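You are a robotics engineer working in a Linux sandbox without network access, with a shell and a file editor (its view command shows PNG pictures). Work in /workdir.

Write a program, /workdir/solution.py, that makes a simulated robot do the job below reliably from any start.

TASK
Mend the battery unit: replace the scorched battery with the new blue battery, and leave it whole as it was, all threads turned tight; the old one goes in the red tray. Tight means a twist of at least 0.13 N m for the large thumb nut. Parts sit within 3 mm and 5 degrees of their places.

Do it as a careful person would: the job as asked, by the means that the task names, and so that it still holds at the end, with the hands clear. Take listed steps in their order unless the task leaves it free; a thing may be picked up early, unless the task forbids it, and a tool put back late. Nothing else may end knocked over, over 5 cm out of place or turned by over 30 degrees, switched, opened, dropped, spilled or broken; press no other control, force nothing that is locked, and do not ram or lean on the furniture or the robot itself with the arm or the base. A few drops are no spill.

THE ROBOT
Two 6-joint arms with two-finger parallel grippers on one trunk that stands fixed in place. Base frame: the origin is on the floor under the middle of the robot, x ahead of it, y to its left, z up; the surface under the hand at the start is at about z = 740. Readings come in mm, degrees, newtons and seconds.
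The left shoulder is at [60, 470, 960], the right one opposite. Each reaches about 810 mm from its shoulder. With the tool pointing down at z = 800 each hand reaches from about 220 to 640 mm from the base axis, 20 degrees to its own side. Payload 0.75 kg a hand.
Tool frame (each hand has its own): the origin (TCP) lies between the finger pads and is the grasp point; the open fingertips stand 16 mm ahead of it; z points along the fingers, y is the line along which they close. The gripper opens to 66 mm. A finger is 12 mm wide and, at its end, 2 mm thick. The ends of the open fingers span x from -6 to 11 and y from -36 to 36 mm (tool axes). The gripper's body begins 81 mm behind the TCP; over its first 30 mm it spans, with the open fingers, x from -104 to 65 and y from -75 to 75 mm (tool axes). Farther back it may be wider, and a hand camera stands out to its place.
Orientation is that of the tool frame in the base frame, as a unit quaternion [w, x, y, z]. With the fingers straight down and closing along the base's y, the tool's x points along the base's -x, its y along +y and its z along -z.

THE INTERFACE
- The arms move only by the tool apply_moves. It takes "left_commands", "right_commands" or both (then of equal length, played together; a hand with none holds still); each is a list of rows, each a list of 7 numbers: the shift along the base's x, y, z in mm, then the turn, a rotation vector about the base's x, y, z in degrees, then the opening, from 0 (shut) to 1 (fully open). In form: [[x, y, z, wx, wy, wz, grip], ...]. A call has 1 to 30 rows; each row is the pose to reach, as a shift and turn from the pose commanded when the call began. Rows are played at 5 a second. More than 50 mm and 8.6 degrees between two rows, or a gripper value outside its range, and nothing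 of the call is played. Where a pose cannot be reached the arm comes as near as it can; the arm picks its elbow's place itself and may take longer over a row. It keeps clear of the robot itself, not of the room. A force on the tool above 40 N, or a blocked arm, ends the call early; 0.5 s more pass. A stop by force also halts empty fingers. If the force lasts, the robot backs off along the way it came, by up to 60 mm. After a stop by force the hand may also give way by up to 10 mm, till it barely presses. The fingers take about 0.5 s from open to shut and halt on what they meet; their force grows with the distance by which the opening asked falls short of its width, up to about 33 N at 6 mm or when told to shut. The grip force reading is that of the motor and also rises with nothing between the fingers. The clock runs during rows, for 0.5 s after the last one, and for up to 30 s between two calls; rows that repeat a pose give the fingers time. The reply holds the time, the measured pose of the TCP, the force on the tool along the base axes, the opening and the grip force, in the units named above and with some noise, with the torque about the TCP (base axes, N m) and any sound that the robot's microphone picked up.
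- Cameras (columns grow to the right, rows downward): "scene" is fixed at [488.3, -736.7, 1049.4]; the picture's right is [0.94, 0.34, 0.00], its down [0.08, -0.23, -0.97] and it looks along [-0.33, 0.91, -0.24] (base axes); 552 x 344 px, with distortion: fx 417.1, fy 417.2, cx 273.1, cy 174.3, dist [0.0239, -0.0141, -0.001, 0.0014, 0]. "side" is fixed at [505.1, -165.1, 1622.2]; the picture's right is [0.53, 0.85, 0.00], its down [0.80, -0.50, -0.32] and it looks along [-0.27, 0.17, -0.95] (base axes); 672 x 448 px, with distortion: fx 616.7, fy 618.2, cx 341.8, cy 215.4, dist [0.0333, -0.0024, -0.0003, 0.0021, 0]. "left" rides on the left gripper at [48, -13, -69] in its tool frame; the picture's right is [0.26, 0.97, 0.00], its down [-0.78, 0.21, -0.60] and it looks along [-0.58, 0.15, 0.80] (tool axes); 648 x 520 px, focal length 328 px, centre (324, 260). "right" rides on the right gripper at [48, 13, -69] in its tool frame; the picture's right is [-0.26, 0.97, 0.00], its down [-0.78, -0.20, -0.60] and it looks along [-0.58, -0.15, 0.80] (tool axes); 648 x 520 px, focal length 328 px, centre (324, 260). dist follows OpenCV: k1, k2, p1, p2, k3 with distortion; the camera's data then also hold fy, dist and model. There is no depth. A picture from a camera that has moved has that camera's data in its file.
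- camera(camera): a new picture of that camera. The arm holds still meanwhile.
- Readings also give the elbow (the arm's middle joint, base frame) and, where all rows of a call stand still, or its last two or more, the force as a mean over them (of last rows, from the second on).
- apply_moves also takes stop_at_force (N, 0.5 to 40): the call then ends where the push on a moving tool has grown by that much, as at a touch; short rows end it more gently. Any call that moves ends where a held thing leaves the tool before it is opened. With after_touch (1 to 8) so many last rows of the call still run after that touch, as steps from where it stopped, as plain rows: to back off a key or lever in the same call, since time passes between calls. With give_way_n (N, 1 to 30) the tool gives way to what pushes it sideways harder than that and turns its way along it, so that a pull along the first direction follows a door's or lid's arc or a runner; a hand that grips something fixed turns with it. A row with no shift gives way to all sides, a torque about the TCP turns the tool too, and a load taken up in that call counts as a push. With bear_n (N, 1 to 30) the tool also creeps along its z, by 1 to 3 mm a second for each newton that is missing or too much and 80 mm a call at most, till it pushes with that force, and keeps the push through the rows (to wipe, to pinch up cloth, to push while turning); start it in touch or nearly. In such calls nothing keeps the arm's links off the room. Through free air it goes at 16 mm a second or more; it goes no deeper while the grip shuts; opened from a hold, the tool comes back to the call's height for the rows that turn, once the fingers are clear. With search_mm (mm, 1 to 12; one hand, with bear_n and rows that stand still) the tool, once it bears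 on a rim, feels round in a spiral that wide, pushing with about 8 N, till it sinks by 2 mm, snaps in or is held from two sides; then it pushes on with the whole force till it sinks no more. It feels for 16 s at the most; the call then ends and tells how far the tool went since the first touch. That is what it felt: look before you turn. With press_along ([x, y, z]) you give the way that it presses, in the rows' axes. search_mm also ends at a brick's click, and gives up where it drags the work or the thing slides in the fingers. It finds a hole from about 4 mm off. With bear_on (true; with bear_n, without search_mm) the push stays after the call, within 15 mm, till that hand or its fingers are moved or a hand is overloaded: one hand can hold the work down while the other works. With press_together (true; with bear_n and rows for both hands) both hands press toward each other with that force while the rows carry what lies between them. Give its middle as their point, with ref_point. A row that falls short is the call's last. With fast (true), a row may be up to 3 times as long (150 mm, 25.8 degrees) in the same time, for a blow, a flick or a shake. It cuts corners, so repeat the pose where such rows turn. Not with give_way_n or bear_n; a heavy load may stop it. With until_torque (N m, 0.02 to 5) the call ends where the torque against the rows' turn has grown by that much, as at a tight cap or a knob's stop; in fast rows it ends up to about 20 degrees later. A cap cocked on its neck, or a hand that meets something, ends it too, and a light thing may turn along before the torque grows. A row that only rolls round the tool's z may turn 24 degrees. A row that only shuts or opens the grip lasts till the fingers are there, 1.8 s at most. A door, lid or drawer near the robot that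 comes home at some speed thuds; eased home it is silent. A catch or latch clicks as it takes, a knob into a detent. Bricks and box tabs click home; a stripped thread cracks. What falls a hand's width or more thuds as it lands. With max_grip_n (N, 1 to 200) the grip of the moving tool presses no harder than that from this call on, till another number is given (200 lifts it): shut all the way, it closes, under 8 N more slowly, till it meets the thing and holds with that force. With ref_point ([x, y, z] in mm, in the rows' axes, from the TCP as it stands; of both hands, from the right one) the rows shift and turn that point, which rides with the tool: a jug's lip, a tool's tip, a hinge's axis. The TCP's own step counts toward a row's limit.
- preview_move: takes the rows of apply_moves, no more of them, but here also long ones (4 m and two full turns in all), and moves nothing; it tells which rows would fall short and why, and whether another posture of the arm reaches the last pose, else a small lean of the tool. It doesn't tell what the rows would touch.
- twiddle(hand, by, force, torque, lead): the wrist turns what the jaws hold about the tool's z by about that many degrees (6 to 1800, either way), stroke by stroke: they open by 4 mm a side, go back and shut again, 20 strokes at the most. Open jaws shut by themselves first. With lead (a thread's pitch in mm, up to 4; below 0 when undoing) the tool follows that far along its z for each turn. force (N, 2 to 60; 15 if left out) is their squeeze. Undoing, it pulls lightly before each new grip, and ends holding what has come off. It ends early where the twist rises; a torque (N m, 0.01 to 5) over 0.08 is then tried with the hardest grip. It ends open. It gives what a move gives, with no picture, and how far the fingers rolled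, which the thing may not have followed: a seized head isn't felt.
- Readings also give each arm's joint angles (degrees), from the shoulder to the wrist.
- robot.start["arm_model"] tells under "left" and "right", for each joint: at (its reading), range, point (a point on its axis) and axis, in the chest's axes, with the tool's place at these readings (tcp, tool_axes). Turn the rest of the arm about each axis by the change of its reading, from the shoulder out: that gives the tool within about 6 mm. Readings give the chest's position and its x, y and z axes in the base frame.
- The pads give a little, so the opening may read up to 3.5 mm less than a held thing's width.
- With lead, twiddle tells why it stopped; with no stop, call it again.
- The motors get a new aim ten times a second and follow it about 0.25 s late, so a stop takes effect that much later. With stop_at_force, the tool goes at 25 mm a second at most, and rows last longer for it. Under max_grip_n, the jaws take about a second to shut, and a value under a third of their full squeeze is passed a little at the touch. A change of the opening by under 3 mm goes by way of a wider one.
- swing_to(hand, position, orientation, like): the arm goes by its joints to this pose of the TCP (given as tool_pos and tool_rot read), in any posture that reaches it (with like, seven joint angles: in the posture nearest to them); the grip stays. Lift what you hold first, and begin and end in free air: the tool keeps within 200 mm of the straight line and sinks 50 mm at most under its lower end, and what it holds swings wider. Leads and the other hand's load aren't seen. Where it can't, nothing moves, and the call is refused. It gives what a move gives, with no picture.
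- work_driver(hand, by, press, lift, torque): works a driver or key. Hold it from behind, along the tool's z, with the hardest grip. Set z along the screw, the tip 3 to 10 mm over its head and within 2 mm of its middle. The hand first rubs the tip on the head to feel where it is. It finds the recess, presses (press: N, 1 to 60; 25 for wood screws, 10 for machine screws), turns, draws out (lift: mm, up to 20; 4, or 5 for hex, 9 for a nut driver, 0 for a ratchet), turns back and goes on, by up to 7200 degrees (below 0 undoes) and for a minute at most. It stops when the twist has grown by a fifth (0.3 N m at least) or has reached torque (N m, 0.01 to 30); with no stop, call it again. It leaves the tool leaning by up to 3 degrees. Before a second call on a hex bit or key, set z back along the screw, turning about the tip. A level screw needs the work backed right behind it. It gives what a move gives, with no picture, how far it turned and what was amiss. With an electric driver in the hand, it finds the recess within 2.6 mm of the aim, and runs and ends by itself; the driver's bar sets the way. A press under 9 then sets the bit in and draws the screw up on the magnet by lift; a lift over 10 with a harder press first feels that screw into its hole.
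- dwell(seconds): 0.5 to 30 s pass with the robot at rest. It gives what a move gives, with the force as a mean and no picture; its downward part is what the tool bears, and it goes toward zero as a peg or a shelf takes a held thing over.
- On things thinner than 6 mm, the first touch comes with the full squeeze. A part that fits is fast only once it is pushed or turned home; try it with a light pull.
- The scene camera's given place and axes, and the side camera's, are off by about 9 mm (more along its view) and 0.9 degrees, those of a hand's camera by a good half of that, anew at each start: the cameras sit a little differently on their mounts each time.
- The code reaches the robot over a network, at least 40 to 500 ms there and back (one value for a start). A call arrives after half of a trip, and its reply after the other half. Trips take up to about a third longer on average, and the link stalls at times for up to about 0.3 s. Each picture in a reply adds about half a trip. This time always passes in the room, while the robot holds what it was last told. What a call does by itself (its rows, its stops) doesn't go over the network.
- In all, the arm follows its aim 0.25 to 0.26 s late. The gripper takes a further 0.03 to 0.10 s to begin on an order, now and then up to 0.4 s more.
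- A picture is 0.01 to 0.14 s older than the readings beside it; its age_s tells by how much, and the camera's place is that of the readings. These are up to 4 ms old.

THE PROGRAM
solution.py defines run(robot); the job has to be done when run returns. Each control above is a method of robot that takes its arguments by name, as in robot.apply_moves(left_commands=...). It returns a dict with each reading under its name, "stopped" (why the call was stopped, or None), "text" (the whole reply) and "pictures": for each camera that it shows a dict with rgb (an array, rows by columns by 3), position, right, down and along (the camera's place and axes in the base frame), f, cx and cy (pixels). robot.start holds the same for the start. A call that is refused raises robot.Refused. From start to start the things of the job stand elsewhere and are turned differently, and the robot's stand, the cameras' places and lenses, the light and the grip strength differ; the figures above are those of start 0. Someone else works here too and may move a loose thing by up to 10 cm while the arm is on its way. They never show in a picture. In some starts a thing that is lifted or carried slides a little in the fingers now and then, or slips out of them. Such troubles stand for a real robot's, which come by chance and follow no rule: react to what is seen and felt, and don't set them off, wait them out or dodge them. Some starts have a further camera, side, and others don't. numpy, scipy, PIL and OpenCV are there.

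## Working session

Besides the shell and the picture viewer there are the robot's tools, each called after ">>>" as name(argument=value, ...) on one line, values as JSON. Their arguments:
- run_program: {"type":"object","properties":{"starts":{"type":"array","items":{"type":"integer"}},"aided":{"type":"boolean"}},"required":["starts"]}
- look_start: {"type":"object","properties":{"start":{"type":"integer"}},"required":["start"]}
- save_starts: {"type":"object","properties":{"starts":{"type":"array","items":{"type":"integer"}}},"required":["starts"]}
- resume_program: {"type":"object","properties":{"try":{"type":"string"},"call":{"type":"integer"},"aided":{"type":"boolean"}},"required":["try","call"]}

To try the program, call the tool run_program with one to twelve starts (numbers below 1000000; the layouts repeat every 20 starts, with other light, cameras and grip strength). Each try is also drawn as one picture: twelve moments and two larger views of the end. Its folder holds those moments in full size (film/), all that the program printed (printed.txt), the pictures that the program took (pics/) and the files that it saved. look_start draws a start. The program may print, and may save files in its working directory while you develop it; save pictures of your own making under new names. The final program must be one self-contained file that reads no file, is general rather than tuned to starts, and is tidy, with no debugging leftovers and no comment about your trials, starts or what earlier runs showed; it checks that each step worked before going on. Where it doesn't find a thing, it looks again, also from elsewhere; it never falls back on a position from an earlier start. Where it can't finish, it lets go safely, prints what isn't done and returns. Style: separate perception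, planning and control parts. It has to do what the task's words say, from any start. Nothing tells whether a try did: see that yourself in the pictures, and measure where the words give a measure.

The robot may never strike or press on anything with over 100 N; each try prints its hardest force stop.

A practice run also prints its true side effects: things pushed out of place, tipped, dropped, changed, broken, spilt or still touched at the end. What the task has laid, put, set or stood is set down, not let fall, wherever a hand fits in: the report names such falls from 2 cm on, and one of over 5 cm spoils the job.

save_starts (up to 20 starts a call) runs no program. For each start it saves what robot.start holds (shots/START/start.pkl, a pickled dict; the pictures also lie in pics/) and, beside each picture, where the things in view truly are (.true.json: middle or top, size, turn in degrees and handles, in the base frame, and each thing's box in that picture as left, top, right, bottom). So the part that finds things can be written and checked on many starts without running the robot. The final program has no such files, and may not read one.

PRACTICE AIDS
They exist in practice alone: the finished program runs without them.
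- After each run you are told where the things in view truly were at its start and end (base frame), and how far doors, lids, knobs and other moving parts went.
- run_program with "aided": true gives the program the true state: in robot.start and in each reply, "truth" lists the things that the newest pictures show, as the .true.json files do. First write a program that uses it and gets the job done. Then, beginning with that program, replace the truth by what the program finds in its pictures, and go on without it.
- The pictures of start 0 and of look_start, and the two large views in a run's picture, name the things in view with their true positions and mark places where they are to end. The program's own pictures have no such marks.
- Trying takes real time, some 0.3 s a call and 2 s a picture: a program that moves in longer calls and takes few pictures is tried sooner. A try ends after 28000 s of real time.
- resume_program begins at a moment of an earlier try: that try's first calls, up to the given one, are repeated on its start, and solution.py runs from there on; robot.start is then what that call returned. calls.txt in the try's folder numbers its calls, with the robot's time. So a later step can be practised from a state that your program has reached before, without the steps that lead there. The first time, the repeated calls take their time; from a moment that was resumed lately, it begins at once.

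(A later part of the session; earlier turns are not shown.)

>>> run_program(starts=[110,111,112,113,114,115,116,117,118,119])

```text
start 110: the program ran to its end; ended at 762 s after 380 calls; force stops 0; side effects: none; picture: runs/064_start110/film.png
truly, at the start (base frame, mm): blue battery middle [415.0, 44.0, 763.0], turned -90.0 degrees; blue battery middle [471.0, 211.0, 749.0], turned -17.0 degrees; yellow clamp bar middle [415.0, 10.0, 778.0], turned -90.0 degrees; large thumb nut middle [415.0, 10.0, 789.0], turned -90.0 degrees; scorched battery middle [415.0, -24.0, 763.0], turned -90.0 degrees; red tray top [383.0, -196.0, 744.0], turned -88.0 degrees; red tray middle [383.0, -196.0, 753.0], turned -88.0 degrees; battery unit case middle [415.0, 10.0, 765.0], turned -90.0 degrees; insulating tape middle [545.0, 90.0, 749.0], turned -90.0 degrees; red plug middle [451.0, -360.0, 746.0], turned -90.0 degrees; parts bin middle [640.0, -50.0, 802.0], turned -90.0 degrees; tester's TEST key middle [574.0, 357.0, 764.0], slid to -0.0 (shut 0.0, open 2.0); cell tester's contact clip middle [565.0, 383.0, 770.0], turned to -0.0 degrees (shut 0.0, open 100.0); steel parts dish middle [620.0, 200.0, 761.0], turned -90.0 degrees; red lead middle [365.0, -410.0, 743.0]; pencil middle [635.0, -195.0, 744.0], turned 8.0 degrees
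truly, at the end (base frame, mm): blue battery middle [412.0, 45.0, 763.0], turned -90.0 degrees; blue battery middle [413.0, -23.0, 763.0], turned 90.0 degrees; yellow clamp bar middle [412.0, 11.0, 778.0], turned -90.0 degrees; large thumb nut middle [412.0, 11.0, 789.0], turned -57.0 degrees; scorched battery middle [385.0, -194.0, 753.0], turned -103.0 degrees; red tray top [384.0, -195.0, 744.0], turned -88.0 degrees; red lead middle [365.0, -410.0, 743.0]; red plug middle [451.0, -360.0, 746.0], turned -90.0 degrees; red tray middle [384.0, -195.0, 753.0], turned -88.0 degrees; red plug middle [451.0, -460.0, 746.0], turned -90.0 degrees; cell tester's contact clip middle [565.0, 383.0, 770.0], turned to -0.0 degrees (shut 0.0, open 100.0); tester's TEST key middle [574.0, 357.0, 764.0], slid to -0.0 (shut 0.0, open 2.0); cell tester middle [595.0, 380.0, 754.0], turned -96.0 degrees; small circuit board middle [550.0, 520.0, 744.0], turned -83.0 degrees; small screw middle [611.0, 222.0, 756.0], turned -24.0 degrees; battery unit case middle [412.0, 11.0, 765.0], turned -90.0 degrees
truly, parts that move: tester's TEST key slides from 0 (shut) to 2 (open) mm: -0 at the start, -0 to -0 on the way, -0 at the end; cell tester's contact clip turns from 0 (shut) to 100 (open) degrees: -0 at the start, -0 to -0 on the way, -0 at the end
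The thumb nut is tight at about 0.29 N m.
The battery unit is mended.

start 111: the program ran to its end; ended at 742 s after 397 calls; force stops 0; side effects: none; picture: runs/064_start111/film.png
truly, at the start (base frame, mm): blue battery middle [465.0, -6.0, 763.0], turned -90.0 degrees; blue battery middle [515.0, 169.0, 749.0], turned 36.0 degrees; yellow clamp bar middle [465.0, -40.0, 778.0], turned -90.0 degrees; large thumb nut middle [465.0, -40.0, 789.0], turned -90.0 degrees; scorched battery middle [465.0, -74.0, 763.0], turned -90.0 degrees; red tray top [423.0, -196.0, 744.0], turned -84.0 degrees; red tray middle [423.0, -196.0, 753.0], turned -84.0 degrees; battery unit case middle [465.0, -40.0, 765.0], turned -90.0 degrees; red plug middle [501.0, -410.0, 746.0], turned -90.0 degrees; red lead middle [415.0, -460.0, 743.0]; pencil middle [685.0, -245.0, 744.0], turned 8.0 degrees; parts bin middle [690.0, -100.0, 802.0], turned -90.0 degrees; red plug middle [501.0, -510.0, 746.0], turned -90.0 degrees; insulating tape middle [595.0, 40.0, 749.0], turned -90.0 degrees
truly, at the end (base frame, mm): blue battery middle [461.0, -12.0, 763.0], turned -92.0 degrees; blue battery middle [458.0, -79.0, 763.0], turned -92.0 degrees; yellow clamp bar middle [460.0, -45.0, 778.0], turned -93.0 degrees; large thumb nut middle [459.0, -46.0, 789.0], turned 149.0 degrees; scorched battery middle [424.0, -196.0, 753.0], turned -99.0 degrees; red tray top [423.0, -196.0, 744.0], turned -84.0 degrees; red tray middle [423.0, -196.0, 753.0], turned -84.0 degrees; red lead middle [415.0, -460.0, 743.0]; red plug middle [501.0, -410.0, 746.0], turned -90.0 degrees; red plug middle [501.0, -510.0, 746.0], turned -90.0 degrees; white plug middle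 [500.0, -562.0, 746.0], turned -90.0 degrees; battery unit case middle [459.0, -46.0, 765.0], turned -92.0 degrees; yellow plug middle [502.0, -614.0, 746.0], turned -90.0 degrees
truly, parts that move: cell tester's contact clip turns from 0 (shut) to 100 (open) degrees: -0 at the start, -0 to -0 on the way, -0 at the end; tester's TEST key slides from 0 (shut) to 2 (open) mm: -0 at the start, -0 to -0 on the way, -0 at the end
The thumb nut is tight at about 0.33 N m.
The battery unit is mended.

start 112: the program ran to its end; ended at 647 s after 351 calls; force stops 0; side effects: none; picture: runs/064_start112/film.png
truly, at the start (base frame, mm): blue battery middle [315.0, 44.0, 763.0], turned -90.0 degrees; blue battery middle [324.0, 245.0, 749.0], turned -114.0 degrees; yellow clamp bar middle [315.0, 10.0, 778.0], turned -90.0 degrees; large thumb nut middle [315.0, 10.0, 789.0], turned -90.0 degrees; scorched battery middle [315.0, -24.0, 763.0], turned -90.0 degrees; red tray top [313.0, -181.0, 744.0], turned -82.0 degrees; red tray middle [313.0, -181.0, 753.0], turned -82.0 degrees; battery unit case middle [315.0, 10.0, 765.0], turned -90.0 degrees; parts bin middle [540.0, -50.0, 802.0], turned -90.0 degrees; insulating tape middle [445.0, 90.0, 749.0], turned -90.0 degrees; pencil middle [535.0, -195.0, 744.0], turned 8.0 degrees; red plug middle [351.0, -360.0, 746.0], turned -90.0 degrees; steel parts dish middle [520.0, 200.0, 761.0], turned -90.0 degrees; tester's TEST key middle [475.0, 357.0, 764.0], slid to -0.0 (shut 0.0, open 2.0); used adapter board middle [595.0, -35.0, 748.0], turned -104.0 degrees; cell tester's contact clip middle [465.0, 383.0, 770.0], turned to -0.0 degrees (shut 0.0, open 100.0)
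truly, at the end (base frame, mm): blue battery middle [315.0, 44.0, 763.0], turned -90.0 degrees; blue battery middle [314.0, -24.0, 763.0], turned 89.0 degrees; yellow clamp bar middle [315.0, 10.0, 778.0], turned -91.0 degrees; large thumb nut middle [314.0, 10.0, 789.0], turned 116.0 degrees; scorched battery middle [314.0, -179.0, 753.0], turned -83.0 degrees; red tray top [314.0, -181.0, 744.0], turned -82.0 degrees; red plug middle [351.0, -360.0, 746.0], turned -90.0 degrees; red lead middle [265.0, -410.0, 743.0]; red plug middle [351.0, -460.0, 746.0], turned -90.0 degrees; cell tester's contact clip middle [465.0, 383.0, 770.0], turned to -0.0 degrees (shut 0.0, open 100.0); red tray middle [314.0, -181.0, 753.0], turned -82.0 degrees; white plug middle [350.0, -512.0, 746.0], turned -90.0 degrees; cell tester middle [495.0, 380.0, 754.0], turned -96.0 degrees; yellow plug middle [352.0, -564.0, 746.0], turned -90.0 degrees; rechargeable cell middle [488.0, 475.0, 742.0], turned -66.0 degrees; steel parts dish middle [520.0, 200.0, 761.0], turned -90.0 degrees
truly, parts that move: tester's TEST key slides from 0 (shut) to 2 (open) mm: -0 at the start, -0 to -0 on the way, -0 at the end; cell tester's contact clip turns from 0 (shut) to 100 (open) degrees: -0 at the start, -0 to -0 on the way, -0 at the end
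Trying to put on the thumb nut: the thumb nut isn't where it was.
The thumb nut is tight at about 0.29 N m.
The battery unit is mended.

start 113: the program ran to its end; ended at 742 s after 373 calls; force stops 0; side effects: none; picture: runs/064_start113/film.png
truly, at the start (base frame, mm): blue battery middle [365.0, 44.0, 763.0], turned -90.0 degrees; blue battery middle [261.0, 137.0, 749.0], turned -113.0 degrees; yellow clamp bar middle [365.0, 10.0, 778.0], turned -90.0 degrees; large thumb nut middle [365.0, 10.0, 789.0], turned -90.0 degrees; scorched battery middle [365.0, -24.0, 763.0], turned -90.0 degrees; red tray top [317.0, -153.0, 744.0], turned -103.0 degrees; red tray middle [317.0, -153.0, 753.0], turned -103.0 degrees; battery unit case middle [365.0, 10.0, 765.0], turned -90.0 degrees; insulating tape middle [495.0, 90.0, 749.0], turned -90.0 degrees; parts bin middle [590.0, -50.0, 802.0], turned -90.0 degrees; steel parts dish middle [570.0, 200.0, 761.0], turned -90.0 degrees; red plug middle [401.0, -360.0, 746.0], turned -90.0 degrees
truly, at the end (base frame, mm): blue battery middle [360.0, 47.0, 763.0], turned -90.0 degrees; blue battery middle [359.0, -20.0, 763.0], turned 90.0 degrees; yellow clamp bar middle [360.0, 13.0, 778.0], turned -90.0 degrees; large thumb nut middle [359.0, 13.0, 789.0], turned 111.0 degrees; scorched battery middle [318.0, -151.0, 753.0], turned -103.0 degrees; red tray top [317.0, -153.0, 744.0], turned -103.0 degrees; red lead middle [315.0, -410.0, 743.0]; red plug middle [401.0, -360.0, 746.0], turned -90.0 degrees; red plug middle [401.0, -460.0, 746.0], turned -90.0 degrees; red tray middle [317.0, -153.0, 753.0], turned -103.0 degrees; cell tester's contact clip middle [515.0,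 383.0, 770.0], turned to -0.0 degrees (shut 0.0, open 100.0); tester's TEST key middle [525.0, 357.0, 764.0], slid to -0.0 (shut 0.0, open 2.0); white plug middle [400.0, -512.0, 746.0], turned -90.0 degrees; cell tester middle [545.0, 380.0, 754.0], turned -96.0 degrees; yellow plug middle [402.0, -564.0, 746.0], turned -90.0 degrees; small circuit board middle [500.0, 520.0, 744.0], turned -83.0 degrees
truly, parts that move: cell tester's contact clip turns from 0 (shut) to 100 (open) degrees: -0 at the start, -0 to -0 on the way, -0 at the end; tester's TEST key slides from 0 (shut) to 2 (open) mm: -0 at the start, -0 to -0 on the way, -0 at the end
The thumb nut is tight at about 0.30 N m.
The battery unit is mended.

start 114: the program ran to its end; ended at 848 s after 397 calls; force stops 0; side effects: none; picture: runs/064_start114/film.png
truly, at the start (base frame, mm): blue battery middle [365.0, -56.0, 763.0], turned -90.0 degrees; blue battery middle [336.0, 43.0, 749.0], turned 6.0 degrees; yellow clamp bar middle [365.0, -90.0, 778.0], turned -90.0 degrees; large thumb nut middle [365.0, -90.0, 789.0], turned -90.0 degrees; scorched battery middle [365.0, -124.0, 763.0], turned -90.0 degrees; red tray top [393.0, -262.0, 744.0], turned -92.0 degrees; red tray middle [393.0, -262.0, 753.0], turned -92.0 degrees; battery unit case middle [365.0, -90.0, 765.0], turned -90.0 degrees; insulating tape middle [495.0, -10.0, 749.0], turned -90.0 degrees; parts bin middle [590.0, -150.0, 802.0], turned -90.0 degrees; pencil middle [585.0, -295.0, 744.0], turned 8.0 degrees; red plug middle [401.0, -460.0, 746.0], turned -90.0 degrees; small screw middle [561.0, 121.0, 756.0], turned -24.0 degrees; steel parts dish middle [570.0, 100.0, 761.0],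 turned -90.0 degrees; small screw middle [581.0, 90.0, 756.0], turned 23.0 degrees; cell tester's contact clip middle [515.0, 283.0, 770.0], turned to -0.0 degrees (shut 0.0, open 100.0)
truly, at the end (base frame, mm): blue battery middle [359.0, -60.0, 763.0], turned -90.0 degrees; blue battery middle [360.0, -128.0, 763.0], turned 90.0 degrees; yellow clamp bar middle [360.0, -94.0, 778.0], turned -90.0 degrees; large thumb nut middle [359.0, -95.0, 789.0], turned 93.0 degrees; scorched battery middle [394.0, -263.0, 753.0], turned -106.0 degrees; red tray top [394.0, -262.0, 744.0], turned -92.0 degrees; red tray middle [394.0, -262.0, 753.0], turned -92.0 degrees; red plug middle [401.0, -460.0, 746.0], turned -90.0 degrees; red lead middle [315.0, -510.0, 743.0]; cell tester's contact clip middle [515.0, 283.0, 770.0], turned to -0.0 degrees (shut 0.0, open 100.0); tester's TEST key middle [525.0, 257.0, 764.0], slid to -0.0 (shut 0.0, open 2.0); small circuit board middle [500.0, 420.0, 744.0], turned -83.0 degrees; battery unit case middle [359.0, -95.0, 765.0], turned -90.0 degrees; cell tester middle [545.0, 280.0, 754.0], turned -96.0 degrees; rechargeable cell middle [538.0, 375.0, 742.0], turned -66.0 degrees; red plug middle [401.0, -560.0, 746.0], turned -90.0 degrees
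truly, parts that move: cell tester's contact clip turns from 0 (shut) to 100 (open) degrees: -0 at the start, -0 to -0 on the way, -0 at the end; tester's TEST key slides from 0 (shut) to 2 (open) mm: -0 at the start, -0 to -0 on the way, -0 at the end
Trying to put on the clamp bar: the clamp bar has slipped out of the fingers.
The thumb nut is tight at about 0.30 N m.
The battery unit is mended.

start 115: the program ran to its end; ended at 797 s after 437 calls; force stops 1, the hardest at 42 N; side effects: none; picture: runs/064_start115/film.png
truly, at the start (base frame, mm): blue battery middle [315.0, 44.0, 763.0], turned -90.0 degrees; blue battery middle [344.0, 179.0, 749.0], turned -68.0 degrees; yellow clamp bar middle [315.0, 10.0, 778.0], turned -90.0 degrees; large thumb nut middle [315.0, 10.0, 789.0], turned -90.0 degrees; scorched battery middle [315.0, -24.0, 763.0], turned -90.0 degrees; red tray top [303.0, -174.0, 744.0], turned -97.0 degrees; red tray middle [303.0, -174.0, 753.0], turned -97.0 degrees; battery unit case middle [315.0, 10.0, 765.0], turned -90.0 degrees; parts bin middle [540.0, -50.0, 802.0], turned -90.0 degrees; insulating tape middle [445.0, 90.0, 749.0], turned -90.0 degrees; pencil middle [535.0, -195.0, 744.0], turned 8.0 degrees; small screw middle [499.0, 179.0, 756.0], turned 70.0 degrees; red plug middle [351.0, -360.0, 746.0], turned -90.0 degrees; steel parts dish middle [520.0, 200.0, 761.0], turned -90.0 degrees; tester's TEST key middle [475.0, 357.0, 764.0], slid to -0.0 (shut 0.0, open 2.0); cell tester's contact clip middle [465.0, 383.0, 770.0], turned to -0.0 degrees (shut 0.0, open 100.0)
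truly, at the end (base frame, mm): blue battery middle [305.0, 46.0, 763.0], turned -83.0 degrees; blue battery middle [314.0, -21.0, 763.0], turned -83.0 degrees; yellow clamp bar middle [309.0, 12.0, 778.0], turned -84.0 degrees; large thumb nut middle [309.0, 12.0, 789.0], turned -108.0 degrees; scorched battery middle [304.0, -184.0, 753.0], turned -97.0 degrees; red tray top [302.0, -185.0, 744.0], turned -95.0 degrees; red plug middle [351.0, -360.0, 746.0], turned -90.0 degrees; red lead middle [265.0, -410.0, 743.0]; cell tester's contact clip middle [465.0, 383.0, 770.0], turned to -0.0 degrees (shut 0.0, open 100.0); red tray middle [302.0, -185.0, 753.0], turned -95.0 degrees; red plug middle [351.0, -460.0, 746.0], turned -90.0 degrees; tester's TEST key middle [475.0, 357.0, 764.0], slid to -0.0 (shut 0.0, open 2.0); white plug middle [350.0, -512.0, 746.0], turned -90.0 degrees; cell tester middle [495.0, 380.0, 754.0], turned -96.0 degrees; small screw middle [511.0, 221.0, 756.0], turned -24.0 degrees; rechargeable cell middle [488.0, 475.0, 742.0], turned -66.0 degrees
truly, parts that move: tester's TEST key slides from 0 (shut) to 2 (open) mm: -0 at the start, -0 to -0 on the way, -0 at the end; cell tester's contact clip turns from 0 (shut) to 100 (open) degrees: -0 at the start, -0 to -0 on the way, -0 at the end
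Trying to take off the thumb nut: the fingers have slid off the thumb nut.
Trying to lay the scorched battery in the tray: the scorched battery has slipped out of the fingers.
The thumb nut is tight at about 0.33 N m.
The battery unit is mended.

start 116: the program ran to its end; ended at 611 s after 274 calls; force stops 8, the hardest at 68 N; side effects: none; picture: runs/064_start116/film.png
truly, at the start (base frame, mm): blue battery middle [315.0, 44.0, 763.0], turned -90.0 degrees; blue battery middle [253.0, 198.0, 749.0], turned -156.0 degrees; yellow clamp bar middle [315.0, 10.0, 778.0], turned -90.0 degrees; large thumb nut middle [315.0, 10.0, 789.0], turned -90.0 degrees; scorched battery middle [315.0, -24.0, 763.0], turned -90.0 degrees; red tray top [287.0, -163.0, 744.0], turned -74.0 degrees; small screw middle [499.0, 179.0, 756.0], turned 70.0 degrees; small screw middle [511.0, 222.0, 756.0], turned -24.0 degrees; steel parts dish middle [520.0, 200.0, 761.0], turned -90.0 degrees; small screw middle [531.0, 190.0, 756.0], turned 23.0 degrees; insulating tape middle [445.0, 90.0, 749.0], turned -90.0 degrees; tester's TEST key middle [474.0, 357.0, 764.0], slid to -0.0 (shut 0.0, open 2.0); red tray middle [287.0, -163.0, 753.0], turned -74.0 degrees; cell tester's contact clip middle [465.0, 383.0, 770.0], turned to -0.0 degrees (shut 0.0, open 100.0); battery unit case middle [315.0, 10.0, 765.0], turned -90.0 degrees; cell tester middle [495.0, 380.0, 754.0], turned -96.0 degrees
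truly, at the end (base frame, mm): blue battery middle [315.0, 44.0, 763.0], turned -90.0 degrees; blue battery middle [314.0, -24.0, 763.0], turned 90.0 degrees; yellow clamp bar middle [315.0, 11.0, 778.0], turned -90.0 degrees; large thumb nut middle [315.0, 10.0, 794.0], turned 32.0 degrees; scorched battery middle [287.0, -162.0, 753.0], turned -88.0 degrees; red tray top [287.0, -163.0, 744.0], turned -74.0 degrees; red plug middle [351.0, -360.0, 746.0], turned -90.0 degrees; red lead middle [265.0, -410.0, 743.0]; cell tester's contact clip middle [465.0, 383.0, 770.0], turned to -0.0 degrees (shut 0.0, open 100.0); tester's TEST key middle [474.0, 357.0, 764.0], slid to -0.0 (shut 0.0, open 2.0); red plug middle [351.0, -460.0, 746.0], turned -90.0 degrees; red tray middle [287.0, -163.0, 753.0], turned -74.0 degrees; cell tester middle [495.0, 380.0, 754.0], turned -96.0 degrees; white plug middle [351.0, -512.0, 746.0], turned -90.0 degrees; small screw middle [511.0, 222.0, 756.0], turned -24.0 degrees; rechargeable cell middle [488.0, 475.0, 742.0], turned -66.0 degrees
truly, parts that move: tester's TEST key slides from 0 (shut) to 2 (open) mm: -0 at the start, -0 to -0 on the way, -0 at the end; cell tester's contact clip turns from 0 (shut) to 100 (open) degrees: -0 at the start, -0 to -0 on the way, -0 at the end
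Trying to take off the thumb nut: the thumb nut isn't on the stud.
Trying to put on the thumb nut: the thumb nut has been moved.
Trying to put on the thumb nut: the thumb nut isn't where it was.
Trying to put on the thumb nut: the thumb nut has been moved.
Trying to put on the thumb nut: the thumb nut isn't where it was.
Trying to put on the thumb nut: the right arm was stopped on its way.
Trying to put on the thumb nut: the right arm was stopped on its way.
Trying to put on the thumb nut: the right arm was stopped on its way.
Trying to put on the thumb nut: the right arm was stopped on its way.
Trying to put on the thumb nut: the right arm was stopped on its way.
Trying to put on the thumb nut: the right arm was stopped on its way.
Trying to put on the thumb nut: the right arm was stopped on its way.
Trying to put on the thumb nut: the right arm was stopped on its way.
Not done: put on the thumb nut; turn the thumb nut tight.

start 117: the program ran to its end; ended at 739 s after 398 calls; force stops 0; side effects: none; picture: runs/064_start117/film.png
truly, at the start (base frame, mm): blue battery middle [365.0, 94.0, 763.0], turned -90.0 degrees; blue battery middle [405.0, 315.0, 749.0], turned 60.0 degrees; yellow clamp bar middle [365.0, 60.0, 778.0], turned -90.0 degrees; large thumb nut middle [365.0, 60.0, 789.0], turned -90.0 degrees; scorched battery middle [365.0, 26.0, 763.0], turned -90.0 degrees; red tray top [354.0, -121.0, 744.0], turned -92.0 degrees; red tray middle [354.0, -121.0, 753.0], turned -92.0 degrees; battery unit case middle [365.0, 60.0, 765.0], turned -90.0 degrees; insulating tape middle [495.0, 140.0, 749.0], turned -90.0 degrees; red plug middle [401.0, -310.0, 746.0], turned -90.0 degrees; steel parts dish middle [570.0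, 250.0, 761.0], turned -90.0 degrees; parts bin middle [590.0, 0.0, 802.0], turned -90.0 degrees; pencil middle [585.0, -145.0, 744.0], turned 8.0 degrees; tester's TEST key middle [525.0, 407.0, 764.0], slid to -0.0 (shut 0.0, open 2.0); cell tester's contact clip middle [515.0, 433.0, 770.0], turned to -0.0 degrees (shut 0.0, open 100.0); red lead middle [315.0, -360.0, 743.0]
truly, at the end (base frame, mm): blue battery middle [364.0, 95.0, 763.0], turned -92.0 degrees; blue battery middle [362.0, 28.0, 763.0], turned -92.0 degrees; yellow clamp bar middle [362.0, 61.0, 778.0], turned -92.0 degrees; large thumb nut middle [363.0, 62.0, 789.0], turned -155.0 degrees; scorched battery middle [355.0, -120.0, 753.0], turned -92.0 degrees; red tray top [354.0, -121.0, 744.0], turned -92.0 degrees; red lead middle [315.0, -360.0, 743.0]; red plug middle [401.0, -310.0, 746.0], turned -90.0 degrees; red plug middle [401.0, -410.0, 746.0], turned -90.0 degrees; white plug middle [400.0, -462.0, 746.0], turned -90.0 degrees; yellow plug middle [402.0, -514.0, 746.0], turned -90.0 degrees; red tray middle [354.0, -121.0, 753.0], turned -92.0 degrees; cell tester's contact clip middle [515.0, 433.0, 770.0], turned to -0.0 degrees (shut 0.0, open 100.0); tester's TEST key middle [525.0, 407.0, 764.0], slid to -0.0 (shut 0.0, open 2.0); cell tester middle [545.0, 430.0, 754.0], turned -96.0 degrees; battery unit case middle [363.0, 62.0, 765.0], turned -92.0 degrees
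truly, parts that move: tester's TEST key slides from 0 (shut) to 2 (open) mm: -0 at the start, -0 to -0 on the way, -0 at the end; cell tester's contact clip turns from 0 (shut) to 100 (open) degrees: -0 at the start, -0 to -0 on the way, -0 at the end
Trying to put on the clamp bar: the clamp bar isn't where it was.
The thumb nut is tight at about 0.42 N m.
The battery unit is mended.

start 118: the program ran to its end; ended at 622 s after 369 calls; force stops 0; side effects: none; picture: runs/064_start118/film.png
truly, at the start (base frame, mm): blue battery middle [415.0, 44.0, 763.0], turned -90.0 degrees; blue battery middle [426.0, 186.0, 749.0], turned -126.0 degrees; yellow clamp bar middle [415.0, 10.0, 778.0], turned -90.0 degrees; large thumb nut middle [415.0, 10.0, 789.0], turned -90.0 degrees; scorched battery middle [415.0, -24.0, 763.0], turned -90.0 degrees; red tray top [382.0, -140.0, 744.0], turned -89.0 degrees; red tray middle [382.0, -140.0, 753.0], turned -89.0 degrees; battery unit case middle [415.0, 10.0, 765.0], turned -90.0 degrees; insulating tape middle [545.0, 90.0, 749.0], turned -90.0 degrees; tester's TEST key middle [575.0, 357.0, 764.0], slid to -0.0 (shut 0.0, open 2.0); cell tester's contact clip middle [565.0, 383.0, 770.0], turned to -0.0 degrees (shut 0.0, open 100.0); steel parts dish middle [620.0, 200.0, 761.0], turned -90.0 degrees; cell tester middle [595.0, 380.0, 754.0], turned -96.0 degrees; red plug middle [451.0, -360.0, 746.0], turned -90.0 degrees
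truly, at the end (base frame, mm): blue battery middle [414.0, 47.0, 763.0], turned -91.0 degrees; blue battery middle [414.0, -20.0, 763.0], turned -91.0 degrees; yellow clamp bar middle [414.0, 13.0, 778.0], turned -91.0 degrees; large thumb nut middle [414.0, 13.0, 789.0], turned -54.0 degrees; scorched battery middle [384.0, -139.0, 753.0], turned -90.0 degrees; red tray top [382.0, -140.0, 744.0], turned -89.0 degrees; red lead middle [365.0, -410.0, 743.0]; red plug middle [451.0, -360.0, 746.0], turned -90.0 degrees; red plug middle [451.0, -460.0, 746.0], turned -90.0 degrees; red tray middle [382.0, -140.0, 753.0], turned -89.0 degrees; white plug middle [450.0, -512.0, 746.0], turned -90.0 degrees; yellow plug middle [452.0, -564.0, 746.0], turned -90.0 degrees; cell tester middle [595.0, 380.0, 754.0], turned -96.0 degrees; battery unit case middle [414.0, 13.0, 765.0], turned -91.0 degrees; insulating tape middle [545.0, 90.0, 749.0], turned -90.0 degrees; steel parts dish middle [620.0, 200.0, 761.0], turned -90.0 degrees
truly, parts that move: tester's TEST key slides from 0 (shut) to 2 (open) mm: -0 at the start, -0 to -0 on the way, -0 at the end; cell tester's contact clip turns from 0 (shut) to 100 (open) degrees: -0 at the start, -0 to -0 on the way, -0 at the end
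The thumb nut is tight at about 0.30 N m.
The battery unit is mended.

start 119: the program ran to its end; ended at 715 s after 350 calls; force stops 0; side effects: none; picture: runs/064_start119/film.png
truly, at the start (base frame, mm): blue battery middle [415.0, 94.0, 763.0], turned -90.0 degrees; blue battery middle [301.0, 214.0, 749.0], turned -163.0 degrees; yellow clamp bar middle [415.0, 60.0, 778.0], turned -90.0 degrees; large thumb nut middle [415.0, 60.0, 789.0], turned -90.0 degrees; scorched battery middle [415.0, 26.0, 763.0], turned -90.0 degrees; red tray top [392.0, -107.0, 744.0], turned -84.0 degrees; red tray middle [392.0, -107.0, 753.0], turned -84.0 degrees; battery unit case middle [415.0, 60.0, 765.0], turned -90.0 degrees; insulating tape middle [545.0, 140.0, 749.0], turned -90.0 degrees; red plug middle [451.0, -310.0, 746.0], turned -90.0 degrees; steel parts dish middle [620.0, 250.0, 761.0], turned -90.0 degrees; red lead middle [365.0, -360.0, 743.0]; parts bin middle [640.0, 0.0, 802.0], turned -90.0 degrees; pencil middle [635.0, -145.0, 744.0], turned 8.0 degrees; cell tester's contact clip middle [565.0, 433.0, 770.0], turned to -0.0 degrees (shut 0.0, open 100.0); red plug middle [451.0, -410.0, 746.0], turned -90.0 degrees
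truly, at the end (base frame, mm): blue battery middle [414.0, 94.0, 763.0], turned -91.0 degrees; blue battery middle [414.0, 26.0, 763.0], turned 90.0 degrees; yellow clamp bar middle [414.0, 60.0, 778.0], turned -90.0 degrees; large thumb nut middle [414.0, 60.0, 789.0], turned 103.0 degrees; scorched battery middle [394.0, -105.0, 753.0], turned -84.0 degrees; red tray top [392.0, -107.0, 744.0], turned -84.0 degrees; red lead middle [365.0, -360.0, 743.0]; red plug middle [451.0, -310.0, 746.0], turned -90.0 degrees; red plug middle [451.0, -410.0, 746.0], turned -90.0 degrees; white plug middle [451.0, -462.0, 746.0], turned -90.0 degrees; yellow plug middle [453.0, -514.0, 746.0], turned -90.0 degrees; red tray middle [392.0, -107.0, 753.0], turned -84.0 degrees; cell tester's contact clip middle [565.0, 433.0, 770.0], turned to -0.0 degrees (shut 0.0, open 100.0); tester's TEST key middle [574.0, 407.0, 764.0], slid to -0.0 (shut 0.0, open 2.0); battery unit case middle [414.0, 60.0, 765.0], turned -90.0 degrees; cell tester middle [595.0, 430.0, 754.0], turned -96.0 degrees
truly, parts that move: cell tester's contact clip turns from 0 (shut) to 100 (open) degrees: -0 at the start, -0 to -0 on the way, -0 at the end; tester's TEST key slides from 0 (shut) to 2 (open) mm: -0 at the start, -0 to -0 on the way, -0 at the end
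The thumb nut is tight at about 0.31 N m.
The battery unit is mended.
```

View /workdir/runs/064_start116/film.png

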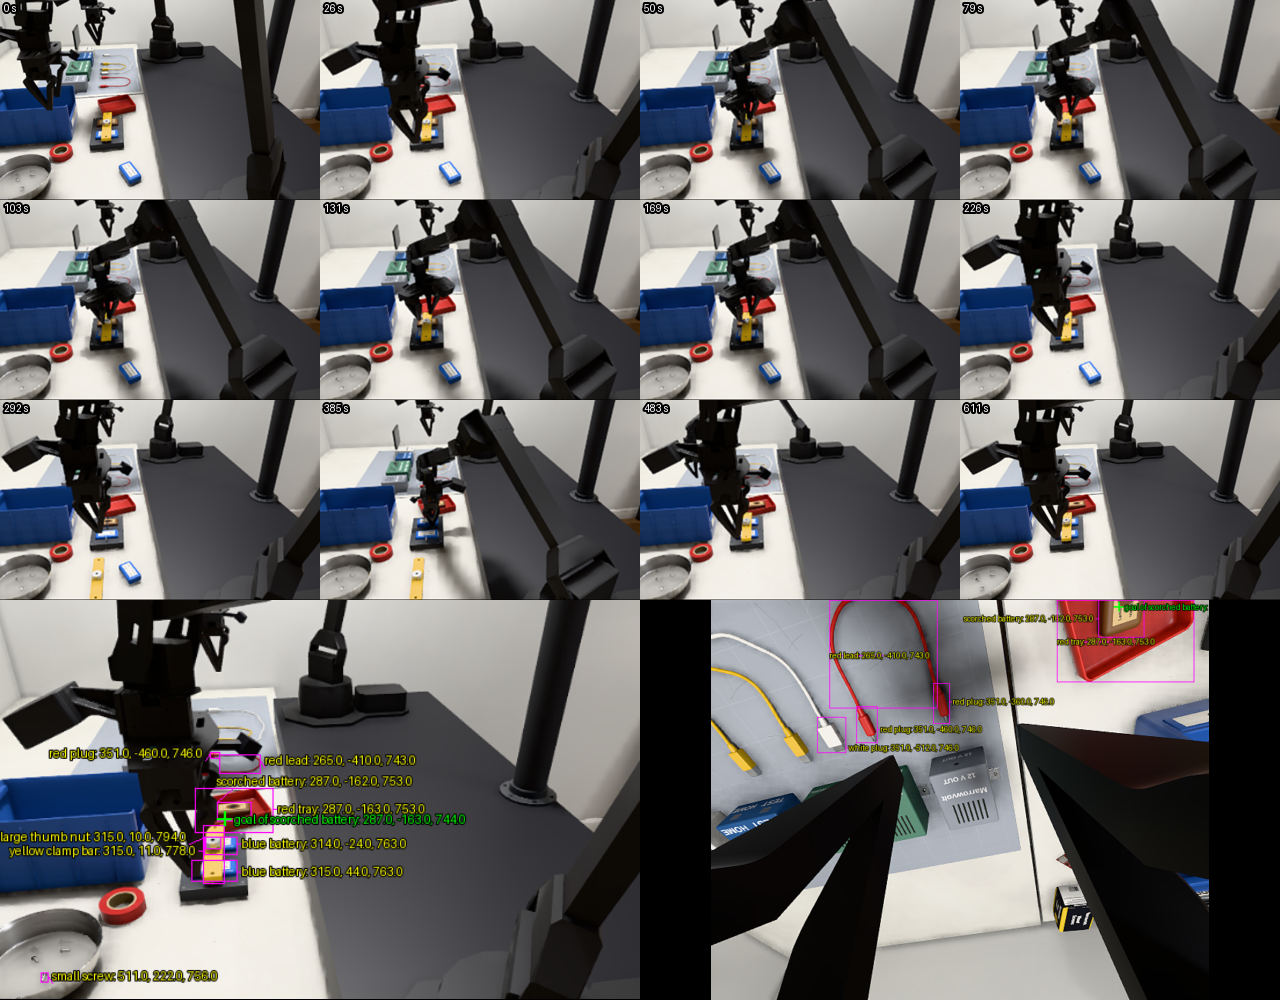

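```bash
cd /workdir; ls runs/064_start116/pics | grep png | tr '\n' ' '; echo; grep -v "s apply_moves$\|s camera$" runs/064_start116/calls.txt | cut -c1-150; grep -v "s apply_moves$\|s camera$" runs/064_start115/calls.txt | cut -c1-150; sed -n 200,460p src/f_scene.py
```

```text
000_left.png 000_right.png 000_scene.png 000_side.png 006_left.png 008_left.png 011_left.png 016_right.png 018_right.png 021_right.png 027_left.png 031_left.png 042_left.png 053_left.png 065_left.png 075_left.png 086_left.png 097_left.png 109_left.png 113_left.png 115_left.png 117_left.png 120_left.png 122_left.png 125_left.png 127_left.png 132_right.png 134_right.png 136_right.png 139_right.png 143_left.png 146_left.png 152_left.png 154_left.png 157_left.png 163_left.png 169_right.png 171_right.png 178_right.png 180_right.png 187_right.png 193_left.png 195_left.png 200_left.png 204_left.png 208_left.png 219_left.png 221_left.png 223_left.png 229_left.png 231_left.png 237_left.png 247_left.png 252_right.png 254_right.png 256_right.png 258_right.png 260_right.png 263_right.png 266_right.png 268_right.png 270_right.png 273_right.png 275_right.png 277_right.png 279_right.png 281_right.png 283_right.png 286_right.png 290_right.png 294_right.png 298_right.png 303_right.png 307_right.png 311_right.png 315_right.png 
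1 1.5 s swing_to
2 3.2 s swing_to
10 16.8 s swing_to
18 32.3 s swing_to
101 227.2 s swing_to
111 249.3 s swing_to
133 293.1 s swing_to
155 341.4 s swing_to
209 450.4 s swing_to
274 611.4 s swing_to
1 1.5 s swing_to
2 3.0 s swing_to
10 15.6 s swing_to
18 30.4 s swing_to
148 282.9 s swing_to
204 448.0 s swing_to
437 796.8 s swing_to
        With learn, what the leeway doesn't account for is put down to the arm and to the case."""
        pivot = guess @ pose((0, 0, DECK)) if part is self.case else guess
        if part is self.nut and part.holder is sight.arm:    # too small to tell its distance and slant well
            leeway = (*leeway[:2], 2.0, 0.3, 0.3, 0.01)
        effect = self.registration.effect(sight, pivot, self.case.pose if part.mounted else None)
        own = np.diag(np.square(leeway))
        doubt = own if part.holder else own + self.registration.doubt(effect)
        fit = best_fit(sight.view, sight.camera, lambda shift: self._outline(sight, self._placed(part, shift @ guess)),
                       pivot, doubt)
        note('    fit', part.name, part.lying, round(fit.support, 2), fit.points, fit.step, np.sqrt(np.diag(fit.spread))[:3], fit.surprise)  #dbg
        support, points = (0.45, 20) if part is self.nut else (0.65, 80 if part is self.case and not learn else 28)
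        vague = max(fit.spread[0, 0], fit.spread[1, 1]) > (5.0 if part in (self.case, self.tray) else 2.5) ** 2
        if fit.support < support or fit.points < points or fit.surprise > 5.5 or vague:
            return None
        if not learn:
            return Match(merit(fit), nudged(pivot, fit.step) @ inverse(pivot) @ guess, part.lying)
        self._put_case(moved(self.case.pose, self.registration.learn(effect, doubt, fit)))
        return Match(merit(fit), nudged(guess, own @ np.linalg.solve(doubt, fit.step)), part.lying)

    def fit(self, sight, part, guess, leeway, learn=False):
        """The part's pose by its outline near the guess, or None."""
        match = self._match(sight, part, guess, leeway, learn)
        return match.pose if match else None

    def _overlay_nut(self, sight, place, ground, roll, yaw, reach):
        """Match the nut's marks near the line of sight to a place, for one way to lie on a ground so high."""
        lying, eye, to_camera = 90 * round(roll / 90), sight.camera[:3, 3], inverse(sight.camera)
        rotation = turn((0, 0, yaw)) @ turn(roll * self.nut.hinge)
        z = BENCH + ground + np.abs(turn(roll * self.nut.hinge)[2]) @ (NUT_RIM, 0, NUT_HALF_HEIGHT)
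        body = pose(sight.level(pose(place), z)[:3, 3], rotation)
        solids = [part.solid.placed(part.pose) for part in self.parts if part.known and part is not self.nut]
        marks = in_sight(nut_marks(carry(inverse(body), eye)).placed(body), eye, sight.fingers + solids)
        score, way = best_overlay(sight.view, marks.placed(to_camera), carry(to_camera, body[:3, 3]), reach)
        place = sight.level(pose(carry(sight.camera, way)), z)[:3, 3]
        disc = np.array([ring_outline(place, radius, "metal").points for radius in (5.0, 8.5)])
        coloured = sight.view.sample(sight.view.project(carry(to_camera, disc)), sight.view.colours["vivid"]).mean()
        under, beside = self.tops(disc, skip=self.nut), self.tops(place, 15.0, skip=self.nut)
        rests = abs(under.max() - ground) < 2 if roll == lying else under.min() - 2 < ground < beside - 2
        # Marks are found by chance more readily where the collar or the flutes show, and among other parts.
        score -= 0.18 * (lying != UPRIGHT) + 0.12 * (roll != lying) + 0.15 * (beside > TRAY_WALL + 1)
        score -= 0.5 * coloured + 0.4 * (not rests)
        return Match(score, pose(place, rotation @ turn(-lying * self.nut.hinge)), lying)

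    def _spot_nut(self, sight, guess):
        """The matches for the nut about the guess: the best of all the ways to lie there, if it is good enough."""
        place = guess[:3, 3]
        grounds = np.unique(self.tops(plan_grid(place, (16, 16), 4.0, 0.0), skip=self.nut).round())
        rolls = (25, 50, ON_SIDE, 130, 155) if len(grounds) > 1 else (ON_SIDE,)
        ways = [(UPRIGHT, yaw_of(guess)), (UPSIDE_DOWN, yaw_of(guess))]
        ways += [(roll, yaw) for roll in rolls for yaw in range(0, 360, 20 if roll == ON_SIDE else 45)]
        tried = [(self._overlay_nut(sight, place, ground, roll, yaw, 13.0), ground, roll, yaw)
                 for ground in grounds for roll, yaw in ways]
        best = max((self._overlay_nut(sight, match.pose[:3, 3], ground, roll, yaw + twist, 2.0)
                    for match, ground, roll, yaw in sorted(tried, key=lambda trial: -trial[0].merit)[:4]
                    for twist in ((-10, -5, 0, 5, 10) if roll % 180 else (0,))), key=lambda match: match.merit)
        note('    nut', best.lying, best.merit, best.pose[:3, 3], tilt_of(best.pose), grounds)  #dbg
        return [best] if best.merit > 0.5 else []

    def _pattern(self, part, yaw, step):
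        """The part's bands as masks of a plan view; the lower parts of a group show only in part."""
        grid = plan_grid((0, 0), np.full(2, length(part.half[:2]) + 20), step, 0.0)
        covered, masks = np.zeros(grid.shape[:2], bool), []
        for member, p in reversed(self._placed(part, level_pose(0, 0, 0, yaw)).items()):
            distance = outside(p, grid, member.half, member.rounding)
            for band in member.bands:
                mask = (distance > band.inner) & (distance < band.outer) & ~covered
                if member is part or (band.sign > 0 and band.colour in HUES):
                    masks.append((band.colour, (band.sign * mask / max(mask.sum(), 1)).astype(np.float32)))
            covered |= distance < 1
        return masks

    def _twin_mask(self, sight):
        """The good battery looks like the new one.  This hides all that is seen in line with it,
        unless the picture shows that something lies on it."""
        good = self.good
        edges = carry(inverse(sight.camera), self._outline(sight, {good: good.pose}).points)
        in_view = sight.view.contains(sight.view.project(edges)).sum() > 60
        if in_view and not self._match(sight, good, good.pose, self.NEAR):
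            return []
        return [good.solid.placed(good.pose).shrunk_toward(sight.camera[:3, 3])]

    def _is_twin(self, sight, seen):
        """Whether what was taken for the new battery is the good one."""
        eye = sight.camera[:3, 3]
        edges = self.new.outline(carry(inverse(seen), eye)).placed(seen)
        return (length(seen[:3, 3] - self.good.pose[:3, 3]) < 15
                or any(mask.hides(eye, edges.points, margin=2.0).mean() > 0.6 for mask in self._twin_mask(sight)))

    def _scores(self, sight, part, grid, yaws):
        """How well the part's pattern, at each of the yaws, matches the picture all over a level grid."""
        patterns = [self._pattern(part, yaw, length(grid[0, 1] - grid[0, 0])) for yaw in yaws]
        solids = [other.solid.placed(other.pose) for other in self.parts if other.known and other is not part
                  and (other.holder or (other.mounted and part is not self.case))]
        solids += self._twin_mask(sight) if part is self.new else []
        colours = sight.plan(grid, {name for name, _ in patterns[0]}, solids)
        return np.array([np.mean([cv2.filter2D(colours[name], -1, mask, borderType=cv2.BORDER_CONSTANT)
                                  for name, mask in pattern], 0) for pattern in patterns])

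    def _search(self, sight, part, ground):
        """Likely poses of the part, each with its worth, if it lies so high above the bench."""
        if part is self.case:
            z, top = BENCH, BENCH + DECK + BATTERY_HALF[2]
            yaws = yaw_of(part.pose) + np.arange(-60, 61, 10) if part.known else np.arange(0, 360, 10)
        else:
            z = BENCH + ground + part.half[2]
            top, yaws = z + part.half[2], np.arange(0, 180, 10)
        grid = plan_grid(sight.tool[:2, 3], (300, 400), 3.0, top)
        return [(score, level_pose(*place, z, yaws[k]))
                for score, k, place in peaks(self._scores(sight, part, grid, yaws), grid, 3)]

    def _search_nut(self, sight, nut, ground):
        """The same for the nut, around where it was.  A ring of edges is a weak sign, so its marks decide."""
        z = BENCH + ground + NUT_HALF_HEIGHT
        grid = plan_grid(nut.pose[:2, 3], (150, 150), 1.25, z + NUT_HALF_HEIGHT)
        scores = self._scores(sight, nut, grid, [0]) * (np.abs(self.tops(grid, skip=nut) - ground) < 5)
        ways = [(UPRIGHT, 0)] + [(ON_SIDE, yaw) for yaw in range(0, 180, 30) if ground == 0]
        guesses = [level_pose(*place, z) for _, _, place in peaks(scores, grid, 5)]
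        return [(max(self._overlay_nut(sight, guess[:3, 3], ground, *way, 6.0).merit for way in ways), guess)
                for guess in guesses]

    def _put_case(self, p):
        for member, place in self._placed(self.case, p).items():
            member.put(place, member.mounted)

    def track(self, sight, part):
        """Follow a resting part that lies about where it is believed to; tells whether it does."""
        if part is self.nut:
            return part.known and self._take_best(sight, part, self._spot_nut(sight, part.pose))
        leeway = self.FIXED if part is self.case else self.LOOSE if part.perched else self.NEAR
        seen = self.fit(sight, part, part.pose, leeway, learn=not part.perched) if part.known else None
        if seen is not None and part is not self.case:
            part.rest = seen if part.perched else level_pose(*seen[:2, 3], part.rest[2, 3], yaw_of(seen))
        return seen is not None

    def watch_case(self, sight):
        """Follow the case; where it should be in the picture and isn't, search for it."""
        place = sight.view.project(carry(inverse(sight.camera), self.case.pose[:3, 3]))
        if not self.track(sight, self.case) and sight.view.contains(place, 40):
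            self.locate([sight], self.case)

    def case_rise(self, sight):
        """How high above the bench the picture shows the case."""
        seen = self.fit(sight, self.case, self.case.pose, self.LOOSE)
        note('case rise', seen is not None and seen[2, 3] - BENCH)  #dbg
        return 0.0 if seen is None else seen[2, 3] - BENCH

    def hints(self, sights, part, fallen):
        """Where the pictures seem to show the part, the best first.  A fallen one may lie on the unit,
        but not in or on any bulky thing."""
        part.lying, grounds = UPRIGHT, [0.0]
        if fallen:
            steps = (DECK, DECK + BATTERY_HALF[2], DECK + BATTERY_HALF[2] + 2 * BAR_HALF[2])
            grounds += steps if part is self.nut else steps[:1]
        search = self._search_nut if part is self.nut else self._search
        found = [(worth, sight, guess) for sight in sights for ground in grounds
                 for worth, guess in search(sight, part, ground)]
        return [(sight, guess) for _, sight, guess in sorted(found, key=lambda hit: -hit[0])
                if not fallen or self.bench.headroom(guess[:3, 3]) > 20]

    def locate(self, sights, part):
        """Search whole pictures for a part that stands upright on the bench."""
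        for sight, guess in [(sights[-1], part.pose)] * part.known + self.hints(sights, part, fallen=False)[:7]:
            note('   candidate', part.name, guess[:3, 3], yaw_of(guess))  #dbg
            seen = self.fit(sight, part, guess, self.FOUND)
            if seen is not None and self._take(sight, part, seen):
                return True
        return False

    def _ways_to_lie(self, sight, part, guess):
        """The matches for all the ways in which the part may lie about the guess."""
        ground = self.tops(guess[:3, 3], 5.0, skip=part)
        aslant = self.tops(guess[:3, 3], length(part.half[:2]), skip=part) > TRAY_WALL + 1
        for part.lying, yaw in part.ways:
            starts = [sight.level(guess, BENCH + ground + part.half[2]) @ level_pose(0, 0, 0, yaw)]
            if aslant and part.lying != ON_SIDE:    # it may lean on the case's edge, by any of its sides
                middle = sight.level(guess, BENCH + max(ground, DECK / 2) + part.half[2])
                pitch, roll = np.minimum(np.degrees(DECK / (2 * part.half[:2])), 35)
                starts += [middle @ pose(rotation=turn(lean))
                           for lean in ((-roll, 0, 0), (roll, 0, 0), (0, -pitch, 0), (0, pitch, 0))]
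            matches = [self._match(sight, part, start, self.LOOSE if aslant else self.FALLEN) for start in starts]
            yield from (match for match in matches if match and match.merit > 30)

    def identify(self, sight, part, expected):
        """Find a part that may have fallen, and tell how it lies, in a picture from close by."""
        guesses = []
        for guess in [expected] + [guess for _, guess in self.hints([sight], part, fallen=True)[:7]]:
            if sight.shows_well(guess[:3, 3]) and all(length(guess[:2, 3] - other[:2, 3]) > 10 for other in guesses):
                guesses.append(guess)
        return self._take_best(sight, part, [match for guess in guesses[:4] for match in (
            self._spot_nut(sight, guess) if part is self.nut else self._ways_to_lie(sight, part, guess))])

    def _take_best(self, sight, part, matches):
        note('   identify', part.name, [(m.lying, round(m.merit, 2), m.pose[:3, 3].round().tolist()) for m in sorted(matches, key=lambda m: -m.merit)[:4]])  #dbg
        for match in sorted(matches, key=lambda match: -match.merit):
            part.lying = match.lying
            if self._take(sight, part, match.pose):
                return True
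        return False

    def _take(self, sight, part, seen):
        """Accept a pose that a search has found, unless the part cannot lie there."""
        if part is self.case:
            self._put_case(sight.level(seen, BENCH))
            self.registration.loosen_case(40, 15)
            return self.track(sight, part)
        if part is self.new and self._is_twin(sight, seen):
            return False
        footprint = carry(seen, plan_grid((0, 0), part.half, 2.0, 0.0))
        ground = self.tops(footprint, 4.0, skip=part).max() * (part is not self.tray)
        floor = min(ground, self.tops(seen[:3, 3], skip=part), TRAY_WALL)
        height = seen[2, 3] - part.half[2] - BENCH
        if not -25 < height < ground + 25:
            return False
        fits = part is not self.tray and part.lying == UPRIGHT
        shift = self.off_seat(part, seen)[0] if fits else None
        if fits and part is self.nut and self.bar.mounted and length(shift[:2]) < NUT_RADIUS / 2:
            part.put(raised(self.seat(part), np.clip(shift[2], 0, THREAD_LENGTH)), mounted=True)
        elif fits and self.seated(part, seen):
            part.put(self.seat(part), mounted=True)
        elif ground > TRAY_WALL + 1 and (height > floor + 5 or tilt_of(seen) > 8):
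            part.put(seen, perched=True)
        else:
            part.put(sight.level(seen, BENCH + floor + part.half[2]))
        return True

    def find(self, sight, part):
        if self.track(sight, part):
            return True
        if part in (self.case, self.tray):
            return self.locate([sight], part)
        return self.identify(sight, part, part.pose)

    def track_held(self, sight):
        """See how the held part sits in the fingers."""
        part = self.held(sight.arm)
        if part is self.nut and part.lying != UPRIGHT:
            return
        for leeway in (self.HELD, self.LOOSE):
            seen = self.fit(sight, part, part.pose, leeway)
            if seen is not None:
                if part is self.nut:
                    note('    nut z', (seen - part.pose)[2, 3])  #dbg
                    seen[:3, 3] = sight.level(seen, part.pose[2, 3])[:3, 3]
                part.in_hand = inverse(sight.tool) @ seen
                break
        part.made_out = seen is not None

    def measure_nut(self, sight):
        """How high the nut stands above its seat on the stud, or None if it isn't on the stud."""
        seen = self.fit(sight, self.nut, self.nut.pose, (0.3, 0.3, 1.5, 0.3, 0.3, 0.01))
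        if seen is None:
            return None
        rise = self.off_seat(self.nut, seen)[0][2]
        self.nut.rest = raised(self.seat(self.nut), rise)
        return rise


def large_patches(mask, cells):
    labels, sizes = cv2.connectedComponentsWithStats(mask.astype(np.uint8))[1:3]
    return mask & (sizes[labels, cv2.CC_STAT_AREA] >= cells)
```

```bash
cd /workdir; cat > tools/pics.py <<'E'
import cv2,numpy as np,sys,glob
run=sys.argv[1]; ims=[]
for n in sys.argv[2:]:
    im=cv2.imread(glob.glob(f'/workdir/runs/{run}/pics/{int(n):03d}_*.png')[0]); im=cv2.resize(im,(432,347),interpolation=cv2.INTER_AREA); cv2.putText(im,n,(5,20),0,0.7,(0,200,0),2); ims.append(im)
while len(ims)%4: ims.append(ims[0]*0)
cv2.imwrite('/workdir/view/a.jpg',np.vstack([np.hstack(ims[i:i+4]) for i in range(0,len(ims),4)]))
E
python3 tools/pics.py 064_start116 31 86 97 109 113 115 117 120 122 125 127 132 134 136 139 143
```

```text
(no output)
```

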